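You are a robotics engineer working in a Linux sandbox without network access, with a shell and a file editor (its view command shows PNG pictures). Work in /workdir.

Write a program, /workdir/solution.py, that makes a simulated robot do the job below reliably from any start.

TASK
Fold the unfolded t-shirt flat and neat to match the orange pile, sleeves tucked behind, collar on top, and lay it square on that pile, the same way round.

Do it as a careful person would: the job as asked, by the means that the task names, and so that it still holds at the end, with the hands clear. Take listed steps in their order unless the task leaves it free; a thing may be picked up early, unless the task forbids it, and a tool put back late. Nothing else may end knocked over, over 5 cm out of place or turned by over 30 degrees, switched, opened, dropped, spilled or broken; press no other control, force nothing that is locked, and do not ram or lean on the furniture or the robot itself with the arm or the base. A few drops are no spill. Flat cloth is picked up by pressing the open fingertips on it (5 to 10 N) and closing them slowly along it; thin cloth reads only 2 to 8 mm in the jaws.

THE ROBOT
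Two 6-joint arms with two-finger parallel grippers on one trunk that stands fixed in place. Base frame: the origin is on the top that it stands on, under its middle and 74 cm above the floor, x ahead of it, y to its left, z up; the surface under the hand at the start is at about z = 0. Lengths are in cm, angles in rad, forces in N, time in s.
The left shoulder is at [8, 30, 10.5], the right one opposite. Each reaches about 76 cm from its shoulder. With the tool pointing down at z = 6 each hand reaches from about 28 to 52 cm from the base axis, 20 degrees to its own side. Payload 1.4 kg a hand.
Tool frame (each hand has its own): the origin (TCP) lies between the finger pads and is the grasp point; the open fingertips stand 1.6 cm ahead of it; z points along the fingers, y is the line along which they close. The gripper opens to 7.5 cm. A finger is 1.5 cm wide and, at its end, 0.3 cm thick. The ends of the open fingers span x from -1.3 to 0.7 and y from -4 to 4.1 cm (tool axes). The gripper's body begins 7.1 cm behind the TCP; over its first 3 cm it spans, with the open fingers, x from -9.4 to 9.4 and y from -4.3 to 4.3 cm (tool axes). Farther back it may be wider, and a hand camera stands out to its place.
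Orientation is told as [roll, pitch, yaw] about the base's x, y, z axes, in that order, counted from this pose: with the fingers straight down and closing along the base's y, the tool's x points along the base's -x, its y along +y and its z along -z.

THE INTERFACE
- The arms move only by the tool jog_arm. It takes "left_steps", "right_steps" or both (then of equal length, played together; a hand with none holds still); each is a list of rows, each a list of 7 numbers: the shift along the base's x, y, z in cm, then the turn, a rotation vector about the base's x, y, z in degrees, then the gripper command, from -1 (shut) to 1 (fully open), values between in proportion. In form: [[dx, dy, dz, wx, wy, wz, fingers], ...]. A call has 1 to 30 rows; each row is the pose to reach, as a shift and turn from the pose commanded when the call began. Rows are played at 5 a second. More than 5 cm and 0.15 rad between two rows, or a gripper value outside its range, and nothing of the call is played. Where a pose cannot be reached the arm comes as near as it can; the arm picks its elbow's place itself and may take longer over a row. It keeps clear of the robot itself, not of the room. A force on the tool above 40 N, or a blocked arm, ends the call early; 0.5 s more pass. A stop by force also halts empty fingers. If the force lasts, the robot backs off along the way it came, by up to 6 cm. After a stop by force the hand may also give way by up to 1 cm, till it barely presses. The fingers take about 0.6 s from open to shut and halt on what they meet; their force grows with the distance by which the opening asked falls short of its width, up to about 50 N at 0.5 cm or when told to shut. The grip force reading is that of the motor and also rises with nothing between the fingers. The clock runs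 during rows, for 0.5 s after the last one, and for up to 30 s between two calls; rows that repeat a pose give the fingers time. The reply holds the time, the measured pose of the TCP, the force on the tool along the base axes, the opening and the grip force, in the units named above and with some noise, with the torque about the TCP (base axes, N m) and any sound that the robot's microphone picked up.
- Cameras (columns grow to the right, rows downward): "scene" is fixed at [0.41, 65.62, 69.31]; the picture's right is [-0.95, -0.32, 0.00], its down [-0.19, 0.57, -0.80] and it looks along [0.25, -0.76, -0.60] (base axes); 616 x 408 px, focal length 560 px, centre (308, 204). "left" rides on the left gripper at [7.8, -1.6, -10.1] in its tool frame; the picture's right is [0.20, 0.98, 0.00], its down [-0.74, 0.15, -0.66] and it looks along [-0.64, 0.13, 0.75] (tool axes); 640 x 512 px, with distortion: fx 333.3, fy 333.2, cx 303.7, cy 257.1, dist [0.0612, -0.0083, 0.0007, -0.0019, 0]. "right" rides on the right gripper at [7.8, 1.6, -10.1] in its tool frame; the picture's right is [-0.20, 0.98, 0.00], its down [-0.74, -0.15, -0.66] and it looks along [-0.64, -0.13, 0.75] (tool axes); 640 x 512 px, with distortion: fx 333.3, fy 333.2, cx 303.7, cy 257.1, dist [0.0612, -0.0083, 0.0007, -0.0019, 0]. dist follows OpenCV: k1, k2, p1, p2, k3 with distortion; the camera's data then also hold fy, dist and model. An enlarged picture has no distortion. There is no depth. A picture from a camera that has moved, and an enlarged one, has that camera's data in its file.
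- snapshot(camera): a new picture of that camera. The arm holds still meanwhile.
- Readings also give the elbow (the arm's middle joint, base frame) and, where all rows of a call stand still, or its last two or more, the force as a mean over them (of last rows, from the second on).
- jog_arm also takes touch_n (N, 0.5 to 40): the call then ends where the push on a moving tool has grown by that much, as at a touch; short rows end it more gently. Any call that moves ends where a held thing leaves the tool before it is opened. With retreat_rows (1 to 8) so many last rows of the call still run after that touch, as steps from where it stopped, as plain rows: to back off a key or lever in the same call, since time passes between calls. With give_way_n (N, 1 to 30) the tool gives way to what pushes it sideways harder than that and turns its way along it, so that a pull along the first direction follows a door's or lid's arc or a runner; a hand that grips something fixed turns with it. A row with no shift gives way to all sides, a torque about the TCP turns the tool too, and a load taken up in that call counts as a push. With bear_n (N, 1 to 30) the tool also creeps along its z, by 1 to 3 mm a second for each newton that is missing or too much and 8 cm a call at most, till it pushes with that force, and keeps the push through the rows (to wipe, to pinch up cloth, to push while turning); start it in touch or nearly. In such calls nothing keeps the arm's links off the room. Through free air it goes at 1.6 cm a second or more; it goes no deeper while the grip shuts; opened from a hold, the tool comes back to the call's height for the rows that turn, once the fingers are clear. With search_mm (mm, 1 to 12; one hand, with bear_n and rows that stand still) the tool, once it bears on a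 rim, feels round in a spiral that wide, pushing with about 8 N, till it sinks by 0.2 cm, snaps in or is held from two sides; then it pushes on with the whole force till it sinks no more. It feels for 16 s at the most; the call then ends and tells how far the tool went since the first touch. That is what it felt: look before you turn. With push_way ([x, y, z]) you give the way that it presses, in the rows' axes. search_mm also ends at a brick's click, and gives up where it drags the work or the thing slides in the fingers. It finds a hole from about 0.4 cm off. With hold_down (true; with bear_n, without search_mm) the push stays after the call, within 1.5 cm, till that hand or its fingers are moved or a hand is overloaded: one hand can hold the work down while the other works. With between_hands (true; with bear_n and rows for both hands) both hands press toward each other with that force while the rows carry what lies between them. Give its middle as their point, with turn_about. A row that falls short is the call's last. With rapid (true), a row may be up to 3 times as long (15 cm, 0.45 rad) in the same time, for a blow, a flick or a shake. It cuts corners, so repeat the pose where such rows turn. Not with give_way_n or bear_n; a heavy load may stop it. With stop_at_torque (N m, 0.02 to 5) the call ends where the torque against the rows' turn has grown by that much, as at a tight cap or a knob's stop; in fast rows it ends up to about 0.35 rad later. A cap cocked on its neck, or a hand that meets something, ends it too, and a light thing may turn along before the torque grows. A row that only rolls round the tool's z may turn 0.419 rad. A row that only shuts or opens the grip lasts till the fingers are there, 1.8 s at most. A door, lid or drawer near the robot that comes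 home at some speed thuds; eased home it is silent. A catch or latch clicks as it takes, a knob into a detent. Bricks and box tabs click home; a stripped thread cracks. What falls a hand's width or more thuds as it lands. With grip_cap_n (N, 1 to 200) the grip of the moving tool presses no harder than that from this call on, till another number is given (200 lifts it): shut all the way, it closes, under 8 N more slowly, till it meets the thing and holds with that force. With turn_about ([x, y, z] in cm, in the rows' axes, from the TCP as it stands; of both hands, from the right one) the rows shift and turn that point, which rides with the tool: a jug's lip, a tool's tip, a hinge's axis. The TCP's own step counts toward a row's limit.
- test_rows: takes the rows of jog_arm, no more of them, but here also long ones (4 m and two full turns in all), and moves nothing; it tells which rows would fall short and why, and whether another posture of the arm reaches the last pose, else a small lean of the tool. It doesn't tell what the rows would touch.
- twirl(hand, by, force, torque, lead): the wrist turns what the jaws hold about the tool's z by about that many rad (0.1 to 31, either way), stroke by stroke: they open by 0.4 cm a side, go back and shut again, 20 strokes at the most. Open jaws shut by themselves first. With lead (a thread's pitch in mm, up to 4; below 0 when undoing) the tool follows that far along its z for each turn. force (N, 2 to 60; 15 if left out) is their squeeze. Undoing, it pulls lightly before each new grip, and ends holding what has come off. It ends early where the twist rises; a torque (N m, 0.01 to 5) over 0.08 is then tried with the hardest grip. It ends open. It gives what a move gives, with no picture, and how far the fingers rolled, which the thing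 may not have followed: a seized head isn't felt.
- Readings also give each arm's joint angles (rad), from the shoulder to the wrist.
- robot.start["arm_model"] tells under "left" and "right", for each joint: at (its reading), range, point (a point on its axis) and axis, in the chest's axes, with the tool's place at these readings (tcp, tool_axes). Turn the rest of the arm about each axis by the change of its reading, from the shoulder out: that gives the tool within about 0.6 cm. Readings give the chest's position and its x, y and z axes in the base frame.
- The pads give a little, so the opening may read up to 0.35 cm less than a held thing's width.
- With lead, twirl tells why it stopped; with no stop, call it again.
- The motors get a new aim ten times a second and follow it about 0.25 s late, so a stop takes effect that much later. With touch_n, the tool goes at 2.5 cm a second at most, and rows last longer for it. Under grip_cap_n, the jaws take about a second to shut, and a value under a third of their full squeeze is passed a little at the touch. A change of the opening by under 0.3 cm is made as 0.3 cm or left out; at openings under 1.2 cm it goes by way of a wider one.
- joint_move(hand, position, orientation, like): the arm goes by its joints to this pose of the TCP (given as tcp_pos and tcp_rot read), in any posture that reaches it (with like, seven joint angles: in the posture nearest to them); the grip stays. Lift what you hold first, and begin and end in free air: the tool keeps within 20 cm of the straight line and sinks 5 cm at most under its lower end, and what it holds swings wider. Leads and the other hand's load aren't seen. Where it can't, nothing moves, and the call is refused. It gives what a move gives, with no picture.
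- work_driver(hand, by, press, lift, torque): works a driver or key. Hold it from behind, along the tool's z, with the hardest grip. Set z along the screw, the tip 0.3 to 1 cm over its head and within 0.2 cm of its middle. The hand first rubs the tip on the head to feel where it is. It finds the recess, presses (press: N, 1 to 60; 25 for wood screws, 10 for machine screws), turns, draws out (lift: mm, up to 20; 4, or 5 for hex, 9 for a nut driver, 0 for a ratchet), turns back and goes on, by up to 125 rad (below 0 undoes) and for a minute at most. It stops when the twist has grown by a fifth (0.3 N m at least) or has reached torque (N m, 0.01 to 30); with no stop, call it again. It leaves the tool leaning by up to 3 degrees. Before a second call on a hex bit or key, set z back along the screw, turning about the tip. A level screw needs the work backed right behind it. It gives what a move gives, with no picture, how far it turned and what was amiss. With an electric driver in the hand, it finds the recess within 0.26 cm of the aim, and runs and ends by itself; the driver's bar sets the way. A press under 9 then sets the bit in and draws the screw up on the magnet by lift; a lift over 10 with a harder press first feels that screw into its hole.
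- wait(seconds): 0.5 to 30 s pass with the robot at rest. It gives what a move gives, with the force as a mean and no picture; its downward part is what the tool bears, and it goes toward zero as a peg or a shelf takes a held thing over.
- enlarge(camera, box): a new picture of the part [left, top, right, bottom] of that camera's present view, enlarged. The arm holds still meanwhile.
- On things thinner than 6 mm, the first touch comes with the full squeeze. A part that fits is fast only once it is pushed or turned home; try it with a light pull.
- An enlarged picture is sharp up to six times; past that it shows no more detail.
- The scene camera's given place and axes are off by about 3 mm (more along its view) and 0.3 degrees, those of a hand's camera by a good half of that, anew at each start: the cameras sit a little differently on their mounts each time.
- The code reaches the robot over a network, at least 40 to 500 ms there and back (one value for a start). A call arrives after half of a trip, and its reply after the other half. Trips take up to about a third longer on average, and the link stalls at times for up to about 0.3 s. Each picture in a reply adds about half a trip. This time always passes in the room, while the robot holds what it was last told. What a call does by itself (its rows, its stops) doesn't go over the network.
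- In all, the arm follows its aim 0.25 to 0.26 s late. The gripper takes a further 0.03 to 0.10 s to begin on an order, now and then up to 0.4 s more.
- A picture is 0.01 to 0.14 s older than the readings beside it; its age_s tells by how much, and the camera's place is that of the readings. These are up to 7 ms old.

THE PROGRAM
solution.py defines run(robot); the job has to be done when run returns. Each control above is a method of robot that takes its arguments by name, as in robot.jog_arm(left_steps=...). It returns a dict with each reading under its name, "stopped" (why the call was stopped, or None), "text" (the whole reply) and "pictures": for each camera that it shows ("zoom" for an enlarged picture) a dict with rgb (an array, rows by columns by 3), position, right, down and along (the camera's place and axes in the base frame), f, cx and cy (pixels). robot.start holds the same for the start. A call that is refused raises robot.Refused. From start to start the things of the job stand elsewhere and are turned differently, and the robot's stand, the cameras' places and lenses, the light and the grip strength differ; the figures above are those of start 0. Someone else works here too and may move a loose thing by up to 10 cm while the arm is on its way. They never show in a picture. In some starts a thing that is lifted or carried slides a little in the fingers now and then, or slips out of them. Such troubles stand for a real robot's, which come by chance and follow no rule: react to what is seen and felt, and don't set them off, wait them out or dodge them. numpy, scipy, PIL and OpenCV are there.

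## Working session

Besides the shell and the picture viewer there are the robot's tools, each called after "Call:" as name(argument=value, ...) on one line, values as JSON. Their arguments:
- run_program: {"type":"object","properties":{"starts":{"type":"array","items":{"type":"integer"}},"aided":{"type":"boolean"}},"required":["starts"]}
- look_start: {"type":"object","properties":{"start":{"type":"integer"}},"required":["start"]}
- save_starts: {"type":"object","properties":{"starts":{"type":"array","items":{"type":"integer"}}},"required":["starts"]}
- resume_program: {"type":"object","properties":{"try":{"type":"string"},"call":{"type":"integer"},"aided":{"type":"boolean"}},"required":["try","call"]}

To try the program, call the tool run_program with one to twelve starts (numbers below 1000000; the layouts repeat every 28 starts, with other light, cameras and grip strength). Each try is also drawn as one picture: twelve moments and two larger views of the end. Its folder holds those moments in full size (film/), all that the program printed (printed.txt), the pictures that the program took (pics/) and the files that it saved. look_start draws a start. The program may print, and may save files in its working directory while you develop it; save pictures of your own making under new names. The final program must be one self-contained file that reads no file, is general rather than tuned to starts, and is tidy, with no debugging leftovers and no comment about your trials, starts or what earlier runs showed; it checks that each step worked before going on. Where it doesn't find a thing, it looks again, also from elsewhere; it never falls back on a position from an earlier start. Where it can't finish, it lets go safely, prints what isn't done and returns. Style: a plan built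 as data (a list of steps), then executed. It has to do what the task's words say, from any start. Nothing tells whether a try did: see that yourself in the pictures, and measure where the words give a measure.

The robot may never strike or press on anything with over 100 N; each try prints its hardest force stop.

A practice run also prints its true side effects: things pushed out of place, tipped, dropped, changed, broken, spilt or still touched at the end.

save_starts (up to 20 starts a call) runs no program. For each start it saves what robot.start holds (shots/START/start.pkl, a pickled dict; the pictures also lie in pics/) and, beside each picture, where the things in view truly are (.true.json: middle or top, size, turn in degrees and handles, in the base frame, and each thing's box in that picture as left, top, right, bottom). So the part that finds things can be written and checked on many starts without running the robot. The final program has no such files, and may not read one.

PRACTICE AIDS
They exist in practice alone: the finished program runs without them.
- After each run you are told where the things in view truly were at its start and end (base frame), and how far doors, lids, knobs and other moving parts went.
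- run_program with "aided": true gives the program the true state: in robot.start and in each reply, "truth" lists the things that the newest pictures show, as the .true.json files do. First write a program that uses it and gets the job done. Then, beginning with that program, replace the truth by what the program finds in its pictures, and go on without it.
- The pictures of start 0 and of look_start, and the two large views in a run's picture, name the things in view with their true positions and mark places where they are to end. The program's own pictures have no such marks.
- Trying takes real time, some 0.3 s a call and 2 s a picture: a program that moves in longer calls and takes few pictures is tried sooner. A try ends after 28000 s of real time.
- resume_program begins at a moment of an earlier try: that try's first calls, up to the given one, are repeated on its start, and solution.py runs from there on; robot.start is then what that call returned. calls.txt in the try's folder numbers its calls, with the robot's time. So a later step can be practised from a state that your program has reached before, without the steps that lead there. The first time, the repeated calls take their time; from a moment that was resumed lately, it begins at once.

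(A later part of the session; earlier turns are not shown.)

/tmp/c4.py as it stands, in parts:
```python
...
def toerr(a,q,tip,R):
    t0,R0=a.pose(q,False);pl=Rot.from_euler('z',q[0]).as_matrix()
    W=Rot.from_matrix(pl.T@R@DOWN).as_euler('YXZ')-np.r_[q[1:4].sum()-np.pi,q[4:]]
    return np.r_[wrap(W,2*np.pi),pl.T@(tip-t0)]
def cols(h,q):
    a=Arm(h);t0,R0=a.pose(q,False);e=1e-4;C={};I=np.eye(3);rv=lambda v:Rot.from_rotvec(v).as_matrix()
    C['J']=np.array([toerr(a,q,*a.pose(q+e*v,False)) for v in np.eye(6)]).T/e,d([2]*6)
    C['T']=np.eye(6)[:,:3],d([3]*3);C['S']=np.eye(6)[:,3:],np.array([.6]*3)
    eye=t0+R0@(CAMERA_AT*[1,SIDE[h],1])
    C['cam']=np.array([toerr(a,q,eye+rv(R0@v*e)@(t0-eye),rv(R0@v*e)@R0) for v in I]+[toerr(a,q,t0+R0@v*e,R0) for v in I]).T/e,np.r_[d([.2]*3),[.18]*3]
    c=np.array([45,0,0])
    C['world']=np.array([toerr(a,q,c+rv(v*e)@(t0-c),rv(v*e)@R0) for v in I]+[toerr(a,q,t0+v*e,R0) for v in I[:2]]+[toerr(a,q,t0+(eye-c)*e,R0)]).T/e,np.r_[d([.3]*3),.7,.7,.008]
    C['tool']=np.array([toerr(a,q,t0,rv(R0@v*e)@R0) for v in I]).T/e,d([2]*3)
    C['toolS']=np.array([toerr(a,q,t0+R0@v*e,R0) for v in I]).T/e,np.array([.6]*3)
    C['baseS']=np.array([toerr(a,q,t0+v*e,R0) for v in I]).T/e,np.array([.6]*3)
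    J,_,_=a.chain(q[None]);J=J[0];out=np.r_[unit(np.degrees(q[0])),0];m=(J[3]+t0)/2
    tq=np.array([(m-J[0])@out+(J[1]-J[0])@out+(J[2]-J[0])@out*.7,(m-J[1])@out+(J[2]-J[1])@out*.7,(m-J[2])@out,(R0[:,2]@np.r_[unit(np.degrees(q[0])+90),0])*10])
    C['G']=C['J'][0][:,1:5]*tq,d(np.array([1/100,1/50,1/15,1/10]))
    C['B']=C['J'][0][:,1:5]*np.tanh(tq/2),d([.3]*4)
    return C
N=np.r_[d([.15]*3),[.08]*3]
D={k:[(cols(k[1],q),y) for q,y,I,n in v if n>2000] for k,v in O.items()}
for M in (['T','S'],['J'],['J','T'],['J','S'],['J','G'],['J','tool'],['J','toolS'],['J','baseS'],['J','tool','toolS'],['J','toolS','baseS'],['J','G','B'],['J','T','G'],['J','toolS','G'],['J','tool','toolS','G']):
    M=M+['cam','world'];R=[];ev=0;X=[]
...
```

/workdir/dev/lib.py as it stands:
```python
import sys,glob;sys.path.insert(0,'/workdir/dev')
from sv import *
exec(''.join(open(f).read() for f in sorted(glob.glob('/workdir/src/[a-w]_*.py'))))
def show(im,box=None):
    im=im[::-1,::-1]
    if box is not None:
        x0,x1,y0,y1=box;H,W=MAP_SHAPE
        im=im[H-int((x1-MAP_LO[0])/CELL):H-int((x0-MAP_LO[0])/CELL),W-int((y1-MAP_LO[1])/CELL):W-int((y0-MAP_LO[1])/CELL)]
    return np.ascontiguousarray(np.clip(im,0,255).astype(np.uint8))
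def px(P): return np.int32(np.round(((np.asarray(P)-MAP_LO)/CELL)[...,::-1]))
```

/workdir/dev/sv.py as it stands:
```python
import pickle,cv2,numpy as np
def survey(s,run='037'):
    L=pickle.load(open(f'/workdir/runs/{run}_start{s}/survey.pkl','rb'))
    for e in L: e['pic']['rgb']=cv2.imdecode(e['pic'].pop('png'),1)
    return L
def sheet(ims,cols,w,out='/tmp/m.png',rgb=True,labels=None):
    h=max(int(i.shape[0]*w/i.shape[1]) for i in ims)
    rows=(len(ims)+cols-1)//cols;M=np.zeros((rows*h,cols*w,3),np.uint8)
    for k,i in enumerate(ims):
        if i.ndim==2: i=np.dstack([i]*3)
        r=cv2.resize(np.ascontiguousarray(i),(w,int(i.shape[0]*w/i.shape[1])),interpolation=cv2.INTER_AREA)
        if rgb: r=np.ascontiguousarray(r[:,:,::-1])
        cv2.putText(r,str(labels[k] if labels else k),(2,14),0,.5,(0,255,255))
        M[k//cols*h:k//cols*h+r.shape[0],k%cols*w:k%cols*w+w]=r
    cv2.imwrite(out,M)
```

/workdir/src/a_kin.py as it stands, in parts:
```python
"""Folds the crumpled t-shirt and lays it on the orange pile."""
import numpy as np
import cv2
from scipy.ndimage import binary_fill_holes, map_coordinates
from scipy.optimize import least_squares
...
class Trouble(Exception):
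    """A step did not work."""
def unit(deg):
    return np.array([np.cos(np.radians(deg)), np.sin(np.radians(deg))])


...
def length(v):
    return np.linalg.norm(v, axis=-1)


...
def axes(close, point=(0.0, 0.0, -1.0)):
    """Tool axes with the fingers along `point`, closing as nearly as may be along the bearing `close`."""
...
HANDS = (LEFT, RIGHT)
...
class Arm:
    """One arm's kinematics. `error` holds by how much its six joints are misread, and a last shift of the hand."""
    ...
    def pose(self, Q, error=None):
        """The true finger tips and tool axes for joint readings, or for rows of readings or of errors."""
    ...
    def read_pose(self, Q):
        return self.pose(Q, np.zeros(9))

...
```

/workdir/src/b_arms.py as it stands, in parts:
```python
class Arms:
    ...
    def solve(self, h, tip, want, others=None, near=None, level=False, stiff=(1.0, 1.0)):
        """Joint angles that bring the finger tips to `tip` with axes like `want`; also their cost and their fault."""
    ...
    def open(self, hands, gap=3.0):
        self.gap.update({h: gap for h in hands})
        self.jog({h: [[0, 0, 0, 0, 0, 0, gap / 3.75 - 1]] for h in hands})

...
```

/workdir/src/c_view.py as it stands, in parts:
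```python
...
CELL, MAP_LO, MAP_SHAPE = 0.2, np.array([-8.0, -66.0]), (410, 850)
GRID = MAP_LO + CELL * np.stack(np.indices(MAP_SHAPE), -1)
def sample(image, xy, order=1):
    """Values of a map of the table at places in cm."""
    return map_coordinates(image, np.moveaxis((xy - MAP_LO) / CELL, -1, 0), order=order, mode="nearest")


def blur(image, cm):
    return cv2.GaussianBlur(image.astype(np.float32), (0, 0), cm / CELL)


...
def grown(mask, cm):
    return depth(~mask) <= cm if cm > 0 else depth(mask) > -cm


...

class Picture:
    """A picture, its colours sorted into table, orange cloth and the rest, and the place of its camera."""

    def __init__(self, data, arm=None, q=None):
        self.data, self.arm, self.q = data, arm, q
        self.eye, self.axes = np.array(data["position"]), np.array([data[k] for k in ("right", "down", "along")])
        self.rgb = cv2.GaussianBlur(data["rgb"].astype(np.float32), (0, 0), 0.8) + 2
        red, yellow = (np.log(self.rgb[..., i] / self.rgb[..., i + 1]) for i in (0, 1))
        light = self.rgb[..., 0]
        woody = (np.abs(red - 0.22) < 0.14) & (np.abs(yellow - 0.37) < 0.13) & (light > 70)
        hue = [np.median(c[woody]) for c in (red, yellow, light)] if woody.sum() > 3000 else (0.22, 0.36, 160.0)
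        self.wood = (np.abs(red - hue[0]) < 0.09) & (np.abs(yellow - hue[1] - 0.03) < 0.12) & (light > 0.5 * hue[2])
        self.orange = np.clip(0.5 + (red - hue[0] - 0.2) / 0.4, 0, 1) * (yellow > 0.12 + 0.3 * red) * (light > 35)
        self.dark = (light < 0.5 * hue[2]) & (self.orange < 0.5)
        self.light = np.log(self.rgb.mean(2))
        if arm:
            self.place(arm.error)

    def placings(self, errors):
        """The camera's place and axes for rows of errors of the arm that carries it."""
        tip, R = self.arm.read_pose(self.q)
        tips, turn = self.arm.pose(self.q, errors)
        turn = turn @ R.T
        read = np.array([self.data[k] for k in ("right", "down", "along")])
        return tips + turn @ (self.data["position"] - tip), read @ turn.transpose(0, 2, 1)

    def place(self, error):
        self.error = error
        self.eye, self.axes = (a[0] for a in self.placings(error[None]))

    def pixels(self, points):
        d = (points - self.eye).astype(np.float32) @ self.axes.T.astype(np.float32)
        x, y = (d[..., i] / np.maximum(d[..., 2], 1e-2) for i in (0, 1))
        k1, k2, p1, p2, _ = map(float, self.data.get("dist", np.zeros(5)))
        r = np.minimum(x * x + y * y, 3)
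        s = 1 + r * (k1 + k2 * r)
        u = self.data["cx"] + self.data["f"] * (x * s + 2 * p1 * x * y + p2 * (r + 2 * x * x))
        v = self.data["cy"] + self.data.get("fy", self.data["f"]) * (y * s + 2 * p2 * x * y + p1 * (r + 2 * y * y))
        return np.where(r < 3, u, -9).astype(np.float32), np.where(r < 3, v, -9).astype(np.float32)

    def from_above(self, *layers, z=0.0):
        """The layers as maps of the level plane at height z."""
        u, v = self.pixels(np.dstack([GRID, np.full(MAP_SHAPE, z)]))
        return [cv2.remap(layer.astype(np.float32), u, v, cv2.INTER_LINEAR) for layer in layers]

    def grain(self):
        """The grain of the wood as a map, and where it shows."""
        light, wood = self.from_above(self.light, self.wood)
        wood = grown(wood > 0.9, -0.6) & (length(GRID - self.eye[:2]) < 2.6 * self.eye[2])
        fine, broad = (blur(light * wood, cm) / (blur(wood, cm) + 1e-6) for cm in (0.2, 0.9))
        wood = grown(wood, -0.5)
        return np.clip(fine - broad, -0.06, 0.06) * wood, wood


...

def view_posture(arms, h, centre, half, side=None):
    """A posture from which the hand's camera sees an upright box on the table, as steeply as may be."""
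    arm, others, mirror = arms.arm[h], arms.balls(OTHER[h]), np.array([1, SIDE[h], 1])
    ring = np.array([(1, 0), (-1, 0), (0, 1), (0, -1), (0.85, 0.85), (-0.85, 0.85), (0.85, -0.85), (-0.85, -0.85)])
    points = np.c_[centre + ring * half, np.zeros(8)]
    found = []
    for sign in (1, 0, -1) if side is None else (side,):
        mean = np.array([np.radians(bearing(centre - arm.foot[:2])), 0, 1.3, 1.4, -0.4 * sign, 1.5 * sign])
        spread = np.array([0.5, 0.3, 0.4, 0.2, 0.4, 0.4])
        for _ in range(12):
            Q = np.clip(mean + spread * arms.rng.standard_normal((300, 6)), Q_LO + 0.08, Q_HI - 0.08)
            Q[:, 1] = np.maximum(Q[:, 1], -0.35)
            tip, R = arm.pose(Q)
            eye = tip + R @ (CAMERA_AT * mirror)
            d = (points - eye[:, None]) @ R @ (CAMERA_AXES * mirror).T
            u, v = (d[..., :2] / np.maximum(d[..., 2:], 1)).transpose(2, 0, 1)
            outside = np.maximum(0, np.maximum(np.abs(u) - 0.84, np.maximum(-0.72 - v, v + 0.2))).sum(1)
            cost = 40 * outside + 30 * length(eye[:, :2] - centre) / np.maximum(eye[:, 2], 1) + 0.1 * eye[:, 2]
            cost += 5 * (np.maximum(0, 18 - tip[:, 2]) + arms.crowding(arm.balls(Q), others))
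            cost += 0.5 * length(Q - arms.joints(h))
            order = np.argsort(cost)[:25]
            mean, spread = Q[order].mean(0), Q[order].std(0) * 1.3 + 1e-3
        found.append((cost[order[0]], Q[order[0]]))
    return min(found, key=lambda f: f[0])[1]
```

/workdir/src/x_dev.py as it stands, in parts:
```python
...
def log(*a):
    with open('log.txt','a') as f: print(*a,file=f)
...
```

```bash
cd /workdir; python3 - <<'E'
s=open('src/c_view.py').read()
a=s.index('class Picture:');b=s.index('def view_posture')
s=s[:a]+'''class Picture:
    """A picture, its colours sorted into table, orange cloth and the rest, and the place of its camera."""

    def __init__(self, data, arm=None, q=None):
        self.data, self.arm, self.q = data, arm, q
        self.rgb = cv2.GaussianBlur(data["rgb"].astype(np.float32), (0, 0), 0.8) + 2
        red, yellow = (np.log(self.rgb[..., i] / self.rgb[..., i + 1]) for i in (0, 1))
        light = self.rgb[..., 0]
        woody = (np.abs(red - 0.22) < 0.14) & (np.abs(yellow - 0.37) < 0.13) & (light > 70)
        hue = [np.median(c[woody]) for c in (red, yellow, light)] if woody.sum() > 3000 else (0.22, 0.36, 160.0)
        self.wood = (np.abs(red - hue[0]) < 0.09) & (np.abs(yellow - hue[1] - 0.03) < 0.12) & (light > 0.5 * hue[2])
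        self.orange = np.clip(0.5 + (red - hue[0] - 0.2) / 0.4, 0, 1) * (yellow > 0.12 + 0.3 * red) * (light > 35)
        self.dark = (light < 0.5 * hue[2]) & (self.orange < 0.5)
        self.light = np.log(self.rgb.mean(2))
        self.place(arm.error if arm else np.zeros(6))

    def placings(self, errors):
        """The camera's place and axes for rows of errors: of the arm that carries it, or else of its mount."""
        eye, read = self.data["position"], np.array([self.data[k] for k in ("right", "down", "along")])
        if not self.arm:
            return eye + errors[:, 3:], read @ Rot.from_rotvec(errors[:, :3]).as_matrix()
        tip, R = self.arm.read_pose(self.q)
        tips, turn = self.arm.pose(self.q, errors)
        return tips + turn @ (R.T @ (eye - tip)), read @ R @ turn.transpose(0, 2, 1)

    def place(self, error):
        self.error = error
        self.eye, self.axes = (a[0] for a in self.placings(error[None]))

    def rays(self, xy):
        return (np.c_[xy, np.zeros(len(xy))] - self.eye) @ self.axes.T

    def landings(self, rays, errors):
        """Where rays of the camera meet the table, for each row of errors."""
        eye, frame = self.placings(errors)
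        d = rays @ frame
        return eye[:, None, :2] - d[..., :2] * eye[:, None, 2:] / np.minimum(d[..., 2:], -1)

    def pixels(self, points):
        d = (points - self.eye).astype(np.float32) @ self.axes.T.astype(np.float32)
        x, y = (d[..., i] / np.maximum(d[..., 2], 1e-2) for i in (0, 1))
        k1, k2, p1, p2, _ = map(float, self.data.get("dist", np.zeros(5)))
        r = np.minimum(x * x + y * y, 3)
        s = 1 + r * (k1 + k2 * r)
        u = self.data["cx"] + self.data["f"] * (x * s + 2 * p1 * x * y + p2 * (r + 2 * x * x))
        v = self.data["cy"] + self.data.get("fy", self.data["f"]) * (y * s + 2 * p2 * x * y + p1 * (r + 2 * y * y))
        return np.where(r < 3, u, -9).astype(np.float32), np.where(r < 3, v, -9).astype(np.float32)

    def from_above(self, *layers, z=0.0):
        """The layers as maps of the level plane at height z."""
        u, v = self.pixels(np.dstack([GRID, np.full(MAP_SHAPE, z)]))
        return [cv2.remap(layer.astype(np.float32), u, v, cv2.INTER_LINEAR) for layer in layers]

    def grain(self):
        """The grain of the wood as a map, and where it shows."""
        light, wood = self.from_above(self.light, self.wood)
        wood = grown(wood > 0.9, -0.6) & (length(GRID - self.eye[:2]) < 2.2 * self.eye[2])
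        fine, broad = (blur(light * wood, cm) / (blur(wood, cm) + 1e-6) for cm in (0.2, 0.9))
        wood = grown(wood, -0.5)
        return np.clip(fine - broad, -0.06, 0.06) * wood, wood

    @cached_property
    def spots(self):
        """Rays to spots of bare table, in no order, and the grain there."""
        grain, wood = self.grain()
        some = np.random.default_rng(0).permutation(np.count_nonzero(wood))[::5]
        return self.rays(GRID[wood][some]), grain[wood][some]


class Grain:
    """A map of the table's grain. Laying a hand's pictures onto it tells where that hand truly is."""

    def __init__(self, pictures):
        self.total, self.count = np.zeros(MAP_SHAPE, np.float32), np.zeros(MAP_SHAPE, np.float32)
        self.rng = np.random.default_rng(1)
        for picture in pictures:
            self.add(picture)

    def add(self, picture):
        grain, wood = picture.grain()
        self.total += grain
        self.count += wood
        self.mean, self.known = self.total / np.maximum(self.count, 1), np.minimum(self.count, 1)

    def overlap(self, picture):
        rays, grain = picture.spots
        inside = sample(self.known, picture.landings(rays, picture.error[None])[0], 0) > 0
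        return rays[inside], grain[inside]

    def fit(self, pictures, around, spread, tries):
        """The error of the arm, within `spread` of `around`, that lays the pictures best; also how well."""
        spots = [(p, *self.overlap(p)) for p in pictures]
        spots = [s for s in spots if len(s[1]) > 500]
        if not spots:
            return around, 0.0

        def compare(x, n, order=1):
            n //= len(spots)
            places = np.concatenate([p.landings(rays[:n], around + x @ spread) for p, rays, _ in spots], 1)
            seen = np.concatenate([grain[:n] for _, _, grain in spots])
            return sample(self.mean, places, order), seen * sample(self.known, places, order)

        def likeness(x, n, order=1):
            a, b = compare(x, n, order)
            return (a * b).sum(1) / np.sqrt((a * a).sum(1) * (b * b).sum(1) + 1e-9)

        def misfit(x):
            return np.c_[np.subtract(*compare(x, 3000)) / 0.04, x]

        guesses = np.r_[np.zeros((1, 9)), self.rng.standard_normal((tries, 9))]
        rough = np.concatenate([likeness(g, 700, 0) for g in np.array_split(guesses, 1 + tries // 500)])
        fits = np.array([descend(misfit, g) for g in guesses[np.argsort(-rough)[:1 + tries // 500]]])
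        scores = likeness(fits, 3000)
        return around + fits[np.argmax(scores)] @ spread, float(scores.max())

    def align(self, picture, wide=1.0):
        """Corrects the place of one picture; False if it does not lie well on the map."""
        picture.place(picture.arm.error)
        error, score = self.fit([picture], picture.arm.error, POSTURE_ERROR * wide, int(300 * wide ** 2))
        if score > 0.8:
            picture.place(error)
        return score > 0.8


POSTURE_ERROR = np.diag([0.004, 0.004, 0.005, 0.008, 0.008, 0.008, 0.25, 0.25, 0.25])
MOUNT_ERROR = np.array([0.005, 0.005, 0.005, 0.4, 0.4, 0.4])


def descend(misfit, x, rounds=8):
    """Least squares by Gauss-Newton steps; `misfit` takes rows of unknowns."""
    for _ in range(rounds):
        r = misfit(x + np.r_[np.zeros((1, len(x))), 0.02 * np.eye(len(x))])
        J = (r[1:] - r[0]) / 0.02
        x = x - np.linalg.solve(J @ J.T, J @ r[0])
    return x


def arm_error_spread(arm):
    """How the errors of an arm are spread: several degrees at the wrist, but under a cm at the finger tips."""
    q, sizes = np.array([0, 0.6, 1.3, 1.24, 0, 0]), np.r_[np.radians([1.2, 1.4, 1.4, 3.0, 2.4, 3.2]), 0.2, 0.2, 0.2]
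    moves = (arm.pose(q, np.diag(sizes) * 0.01)[0] - arm.read_pose(q)[0]) / 0.01 / [1.0, 0.6, 0.6]
    return np.linalg.cholesky(np.linalg.inv(np.eye(9) + moves @ moves.T)).T * sizes


def calibrate(arms, scenes, pictures):
    """Finds the errors of both arms and of the scene camera from pictures of the table. Returns the grain's map."""
    spread, grain = arm_error_spread(arms[0]), Grain(scenes)
    for arm in arms:
        arm.error = grain.fit([p for p in pictures if p.arm is arm], np.zeros(9), spread, 8000)[0]
    for wide in (2.0, 1.5, 1.0):
        ties = [(p, grain.overlap(p)[0][:40]) for p in pictures if grain.align(p, wide)]
        if min(sum(p.arm is arm for p, _ in ties) for arm in arms) < 2:
            raise Trouble("the hands' pictures do not match the scene camera's")
        ties = [(p, rays, scenes[0].rays(p.landings(rays, p.error[None])[0])) for p, rays in ties]

        def misfit(x):
            apart = [p.landings(rays, x[:, 6:15] @ spread if p.arm is arms[0] else x[:, 15:] @ spread)
                     - scenes[0].landings(seen, x[:, :6] * MOUNT_ERROR) for p, rays, seen in ties]
            apart = [d.reshape(len(x), -1) / max(0.5, 1.6 * np.sqrt(np.mean(d[0] ** 2))) for d in apart]
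            return np.concatenate(apart + [x], 1)

        x = descend(misfit, np.zeros(24))
        arms[0].error, arms[1].error = x[6:15] @ spread, x[15:] @ spread
        for scene in scenes:
            scene.place(x[:6] * MOUNT_ERROR)
        grain = Grain(scenes)
    for picture in sorted(pictures, key=lambda p: -len(grain.overlap(p)[0])):
        if grain.align(picture) or len(grain.overlap(picture)[0]) <= 500:
            grain.add(picture)
    return grain


'''+s[b:]
open('src/c_view.py','w').write(s)
s=open('src/a_kin.py').read()
s=s.replace("import numpy as np\nimport cv2\n","from functools import cached_property\n\nimport cv2\nimport numpy as np\n")
open('src/a_kin.py','w').write(s)
E
cat > /tmp/c1.py <<'E'
import sys;sys.path.insert(0,'/workdir/dev')
from lib import *
import time
np.set_printoptions(suppress=True,linewidth=200,precision=1)
U=np.r_[[57.3]*6,1,1,1];OUT={}
for s in map(int,sys.argv[1:]):
    L=survey(s);arm={h:Arm(h) for h in HANDS};t=time.time()
    S=[Picture(e['pic']) for e in L if e['kind']=='scene']
    P=[Picture(e['pic'],arm[e['kind']],e['q'][e['kind']]) for e in L if e['kind'] in HANDS]
    G=calibrate([arm[h] for h in HANDS],S,P)
    for h in HANDS:
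        a=arm[h];g=[p for p in P if p.arm is a and p.error is not a.error]
        T=np.array([[0,.2,2,1,0,0],[0,1.1,.5,1.3,0,0]])
        r=np.array([a.pose(p.q,p.error)[0]-a.pose(p.q)[0] for p in g])
        print(s,h,a.error*U,len(g),'res',np.sqrt((r**2).mean(0)).round(2).tolist(),'tip',(a.pose(T)[0]-a.read_pose(T)[0]).ravel(),S[0].error/MOUNT_ERROR,round(time.time()-t),flush=True)
    pickle.dump((arm,S,P,G),open(f'/tmp/sv{s}.pkl','wb'))
E
export OMP_NUM_THREADS=1; python3 /tmp/c1.py 0 1 2 3 4 5 > /tmp/o1 & python3 /tmp/c1.py 6 7 8 9 10 11 > /tmp/o2; wait; cat /tmp/o1 /tmp/o2
```

```text
0 left [-2.3  0.7 -2.1 -2.2  0.4  1.2 -0.1  0.3  0. ] 11 res [0.27, 0.34, 0.2] tip [ 2.  -0.7  0.2  1.5 -1.8  0.5] [-0.5  0.8  6.7  6.  -0.9  2.5] 25
0 right [-2.8  1.3 -2.5  4.3  2.3  2.3  0.  -0.2 -0.3] 6 res [0.35, 0.3, 0.39] tip [-0.6 -0.8  0.5 -1.3 -2.1 -0.3] [-0.5  0.8  6.7  6.  -0.9  2.5] 25
1 left [ 0.6  0.5 -1.5  0.1 -2.7  0.1 -0.1 -0.3 -0. ] 11 res [0.3, 0.36, 0.19] tip [ 0.7 -0.9  0.3  0.3 -0.6  0.2] [-0.  -0.8  4.3  2.3 -1.3  1.5] 31
1 right [-1.   1.  -1.7  3.  -1.3 -0.7  0.2  0.2 -0.2] 6 res [0.23, 0.18, 0.43] tip [-0.3 -0.6  0.3 -0.7 -1.1 -0.3] [-0.  -0.8  4.3  2.3 -1.3  1.5] 31
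2 left [-1.3  0.6 -1.1  0.4  1.9 -0.7 -0.3 -0.1 -0. ] 11 res [0.29, 0.2, 0.09] tip [ 0.2 -0.   0.1 -0.1 -0.6  0. ] [-0.5 -1.5  1.4  0.4 -0.8  1.8] 23
2 right [ 0.4  0.7 -1.6  1.9 -2.6  3.6 -0.1 -0.1 -0.2] 6 res [0.26, 0.15, 0.16] tip [-0.  -1.   0.2 -0.4 -0.8 -0.1] [-0.5 -1.5  1.4  0.4 -0.8  1.8] 23
3 left [-2.9  0.3 -1.4 -2.1  2.4 -0.4 -0.2  0.2 -0.2] 11 res [0.21, 0.16, 0.21] tip [ 1.6 -0.4 -0.   1.2 -1.8  0.3] [-0.9  1.   7.8  4.6  0.4  1.6] 18
3 right [-2.   0.8 -2.1  3.4 -0.7 -5.8 -0.3  0.2 -0.2] 6 res [0.4, 0.13, 0.39] tip [-0.6 -0.4  0.5 -1.2 -1.3 -0. ] [-0.9  1.   7.8  4.6  0.4  1.6] 18
4 left [-2.7  0.5 -2.2 -1.8  1.4 -1.  -0.5  0.  -0.1] 11 res [0.44, 0.61, 0.28] tip [ 1.6 -0.7  0.3  1.  -2.   0.6] [-0.7  0.3  8.   5.2  1.7  2.8] 16
4 right [-2.9  2.  -3.8  7.8  0.4  1.3  0.2  0.2 -0.4] 6 res [0.21, 0.08, 0.48] tip [-1.2 -1.   0.9 -2.3 -2.3 -0.5] [-0.7  0.3  8.   5.2  1.7  2.8] 16
5 left [-1.   0.5 -1.9  0.1  1.7 -0.2  0.2 -0.2 -0. ] 11 res [0.11, 0.2, 0.24] tip [ 1.2 -0.1  0.3  0.7 -0.6  0.4] [-1.5 -1.3  2.5  0.4  0.   1.5] 18
5 right [-1.3  0.7 -1.   1.   0.4 -0.  -0.1 -0.1 -0. ] 6 res [0.2, 0.22, 0.28] tip [ 0.  -0.5  0.1 -0.3 -1.1 -0.2] [-1.5 -1.3  2.5  0.4  0.   1.5] 18
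6 left [ 1.4  0.6 -0.4  3.3  0.8  0.  -0.1  0.1  0. ] 11 res [0.13, 0.1, 0.09] tip [-1.5  1.   0.3 -1.6  1.6 -0.4] [-0.5 -3.3 -5.9 -1.2  1.   2. ] 27
6 right [ 0.7  0.4 -1.7 -0.5  1.8 -1.  -0.3  0.6 -0.4] 6 res [0.23, 0.19, 0.28] tip [ 0.9  1.5 -0.1  0.5  1.9  0.1] [-0.5 -3.3 -5.9 -1.2  1.   2. ] 27
7 left [-1.2  0.1 -0.8 -1.3  0.7 -1.2  0.2 -0.  -0.1] 11 res [0.1, 0.14, 0.13] tip [ 1.2 -0.2 -0.   1.  -0.8  0.3] [-1.4 -0.2  3.3 -0.6  0.5  1.2] 24
7 right [-1.2  0.5 -1.4  1.9 -0.   2.7  0.2 -0.1 -0.2] 6 res [0.15, 0.23, 0.18] tip [ 0.1 -0.8  0.2 -0.3 -1.3 -0.1] [-1.4 -0.2  3.3 -0.6  0.5  1.2] 24
8 left [ 0.1  0.4 -0.4  0.7 -1.8  5.9 -0.1  0.   0.2] 11 res [0.23, 0.17, 0.22] tip [-0.2 -1.   0.3 -0.4 -0.9  0.1] [ 0.7 -0.8  2.1  1.7 -1.4  1.9] 25
8 right [-1.2  1.1 -2.4  4.7 -1.3  2.7  0.1  0.3 -0.4] 6 res [0.14, 0.42, 0.4] tip [-0.6 -0.8  0.4 -1.3 -1.4 -0.4] [ 0.7 -0.8  2.1  1.7 -1.4  1.9] 25
9 left [-0.9  0.2 -0.2  0.2  1.3  0.9 -0.2  0.   0.1] 11 res [0.15, 0.21, 0.15] tip [-0.2 -0.   0.1 -0.2 -0.5 -0. ] [-0.6  0.2  3.5  0.4  1.   1.6] 16
9 right [-0.9  0.7 -1.2  3.2 -0.3 -1.4 -0.1  0.  -0.4] 6 res [0.2, 0.13, 0.22] tip [-0.8 -0.3  0.1 -1.2 -0.7 -0.5] [-0.6  0.2  3.5  0.4  1.   1.6] 16
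10 left [ 2.1  0.7 -1.8  2.7 -1.1  1.9  0.2 -0.1 -0.3] 11 res [0.1, 0.14, 0.24] tip [-0.   0.3  0.3 -0.5  1.3 -0.2] [ 0.3 -2.5 -4.7  0.5 -0.2  1. ] 17
10 right [ 0.5  1.  -3.3  1.1  1.4 -1.3  0.2 -0.1 -0.2] 6 res [0.25, 0.12, 0.3] tip [1.6 0.7 0.5 0.7 0.9 0.4] [ 0.3 -2.5 -4.7  0.5 -0.2  1. ] 17
11 left [-1.   0.9 -1.4 -1.8  1.8 -1.9 -0.8 -0.1  0.3] 11 res [0.34, 0.53, 0.24] tip [ 0.7  0.1  0.3  0.4 -0.4  0.3] [-1.1 -1.8  3.2  3.  -0.5  2.4] 18
11 right [-0.8  0.9 -1.3  1.1  0.1 -2.7 -0.3  0.2 -0.1] 6 res [0.42, 0.15, 0.29] tip [-0.1  0.1  0.1 -0.4 -0.3 -0.3] [-1.1 -1.8  3.2  3.  -0.5  2.4] 18
```

```bash
cd /workdir; cat > /tmp/c7.py <<'E'
src=open('/tmp/c4.py').read();src=src[:src.index('for M in')].replace('a.pose(q,False)','a.read_pose(q)').replace('a.pose(q+e*v,False)','a.read_pose(q+e*v)')
src=src.replace("    return C\n","""    C['baseR']=np.array([toerr(a,q,a.foot+rv(v*e)@(t0-a.foot),rv(v*e)@R0) for v in I[:2]]).T/e,d([.5]*2)
    C['L']=np.array([toerr(a,q,t0+e*(J[i+1]-J[i])/length(J[i+1]-J[i]),R0) for i in range(3)]+[toerr(a,q,t0+e*R0[:,2],R0)]).T/e,np.array([.3]*4)
    side=np.r_[unit(np.degrees(q[0])+90),0]
    C['X']=np.array([toerr(a,q,J[i]+rv(w*e)@(t0-J[i]),rv(w*e)@R0) for i in range(3) for w in ((J[i+1]-J[i])/length(J[i+1]-J[i]),np.cross(side,(J[i+1]-J[i])/length(J[i+1]-J[i])))]).T/e,d([.4]*6)
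    C['K']=C['J'][0]*(q-[0,.6,1.3,1.2,0,0]),np.array([.01]*6)
    C['Sin']=np.c_[C['J'][0]*np.sin(q),C['J'][0]*np.cos(q)],d([.5]*12)
    return C
""")
exec(src)
from scipy.linalg import block_diag
for M in (['J'],['J','S'],['J','baseS'],['J','baseS','baseR'],['J','baseS','S'],['J','L'],['J','L','baseS'],['J','X'],['J','K'],['J','K','baseS'],['J','Sin'],['J','G'],['J','G','K'],['J','G','baseS'],['J','L','X','baseS','baseR'],['J','L','X','baseS','baseR','G'],['J','L','X','baseS','baseR','G','K','S']):
    M=M+['cam'];R=[];ev=0;X=[]
    for s in range(12):
        V=[D[s,h] for h in HANDS]
        A_=block_diag(*[np.vstack([np.hstack([C[m][0]*C[m][1] for m in M])/N[:,None] for C,y in v]) for v in V])
        A_=np.c_[A_,np.vstack([C['world'][0]*C['world'][1]/N[:,None] for v in V for C,y in v])];b=np.concatenate([y/N for v in V for C,y in v])
        H=A_.T@A_+np.eye(A_.shape[1]);x=np.linalg.solve(H,A_.T@b);r=b-A_@x;R.append(r.reshape(-1,6)*N*U)
        ev+=r@r+x@x+np.linalg.slogdet(H)[1];X.append(x)
    R=np.vstack(R);X=np.array(X);n=(X.shape[1]-6)//2;Y=np.r_[X[:,:n],X[:,n:2*n]]
    print(M[:-1],round(ev),np.sqrt((R**2).mean(0)),'rms',np.sqrt((Y**2).mean(0))[6:].round(1),np.sqrt((X[:,-6:]**2).mean(0)).round(1))
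E
python3 /tmp/c7.py
```

```text
['J'] 6541 [0.27 0.28 0.19 0.2  0.18 0.19] rms [0.7 0.8 0.2 0.7 0.6 1.9] [0.7 1.7 3.8 0.5 1.5 0.7]
['J', 'S'] 5678 [0.27 0.27 0.18 0.14 0.16 0.16] rms [1.1 0.2 0.8 0.7 0.7 0.2 0.7 0.5 2.3] [0.6 1.8 2.6 0.4 1.  0.6]
['J', 'baseS'] 6141 [0.27 0.27 0.19 0.18 0.18 0.18] rms [1.  0.4 0.6 0.6 0.7 0.2 0.7 0.6 1.7] [0.7 1.7 0.4 0.4 0.5 0.4]
['J', 'baseS', 'baseR'] 5732 [0.24 0.24 0.21 0.17 0.18 0.15] rms [1.1 0.3 0.5 0.5 0.9 0.6 0.7 0.2 0.7 0.6 1.7] [0.3 0.9 0.5 0.4 0.4 0.4]
['J', 'baseS', 'S'] 5543 [0.27 0.27 0.19 0.13 0.16 0.15] rms [0.7 0.4 0.4 1.1 0.2 0.4 0.7 0.7 0.2 0.8 0.6 2.1] [0.6 1.8 0.3 0.3 0.4 0.4]
['J', 'L'] 5826 [0.27 0.27 0.19 0.15 0.16 0.17] rms [1.2 1.3 0.9 1.4 0.6 0.8 0.2 0.9 0.6 0.8] [0.7 1.7 3.3 0.5 1.3 0.8]
['J', 'L', 'baseS'] 5585 [0.26 0.27 0.19 0.13 0.17 0.16] rms [1.  1.3 0.9 1.2 0.9 0.3 0.7 0.7 0.7 0.2 0.7 0.6 0.7] [0.7 1.7 0.4 0.4 0.4 0.5]
['J', 'X'] 6285 [0.26 0.25 0.19 0.2  0.16 0.18] rms [0.6 0.6 0.3 1.  0.9 0.4 0.6 0.8 0.2 0.7 0.6 2. ] [0.8 1.6 3.7 0.6 1.5 0.7]
['J', 'K'] 6155 [0.24 0.26 0.16 0.19 0.18 0.16] rms [0.4 0.8 0.7 0.4 0.5 0.2 0.7 0.8 0.2 0.8 0.6 1.8] [0.6 1.8 3.2 0.5 1.3 0.6]
['J', 'K', 'baseS'] 5732 [0.22 0.26 0.16 0.15 0.17 0.15] rms [0.3 0.9 0.7 0.3 0.5 0.2 0.9 0.4 0.8 0.6 0.8 0.2 0.7 0.6 1.5] [0.6 2.  0.4 0.4 0.4 0.6]
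['J', 'Sin'] 6060 [0.23 0.26 0.15 0.18 0.17 0.15] rms [0.3 0.9 1.  0.3 0.6 0.4 0.8 0.6 0.8 0.3 0.9 0.3 0.7 0.8 0.2 0.8 0.6 1.8] [0.7 1.7 3.3 0.5 1.3 0.7]
['J', 'G'] 5983 [0.23 0.26 0.19 0.18 0.18 0.15] rms [0.6 1.1 0.7 0.3 0.7 1.  0.2 0.7 0.5 1.8] [0.7 1.7 3.3 0.6 1.4 0.7]
['J', 'G', 'K'] 6051 [0.22 0.26 0.17 0.17 0.17 0.15] rms [0.3 1.  0.8 0.3 0.3 0.8 0.7 0.3 0.2 0.2 0.7 1.1 0.2 0.7 0.5 1.7] [0.7 1.7 3.2 0.6 1.3 0.7]
['J', 'G', 'baseS'] 5503 [0.2  0.25 0.18 0.15 0.17 0.14] rms [0.8 1.1 0.9 0.4 0.9 0.3 1.  0.6 0.9 0.2 0.7 0.6 1.6] [0.7 2.  0.4 0.4 0.5 0.7]
['J', 'L', 'X', 'baseS', 'baseR'] 5088 [0.22 0.21 0.2  0.12 0.15 0.13] rms [0.9 1.2 0.9 1.4 0.5 0.5 0.3 0.7 0.7 0.4 1.  0.3 0.6 0.5 0.9 0.6 0.7 0.2 0.7 0.6 0.8] [0.3 0.9 0.4 0.4 0.4 0.4]
['J', 'L', 'X', 'baseS', 'baseR', 'G'] 4911 [0.16 0.2  0.18 0.11 0.14 0.12] rms [0.7 1.1 0.8 1.3 0.6 0.5 0.3 0.8 0.8 0.3 0.9 0.3 0.7 0.4 1.  0.6 0.4 0.8 0.3 0.5 0.8 0.2 0.7 0.6 0.8] [0.3 0.8 0.4 0.4 0.4 0.5]
['J', 'L', 'X', 'baseS', 'baseR', 'G', 'K', 'S'] 4908 [0.14 0.19 0.15 0.1  0.14 0.11] rms [0.6 0.8 0.7 1.5 0.6 0.5 0.2 0.6 0.5 0.1 0.7 0.3 0.3 0.4 1.  0.3 0.4 0.6 0.3 0.5 0.3 0.6 0.2 0.2 0.2 0.9 0.4 0.3 0.5 0.7 0.2 0.7 0.6 0.9] [0.3 0.9 0.3 0.3 0.3 0.4]
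```

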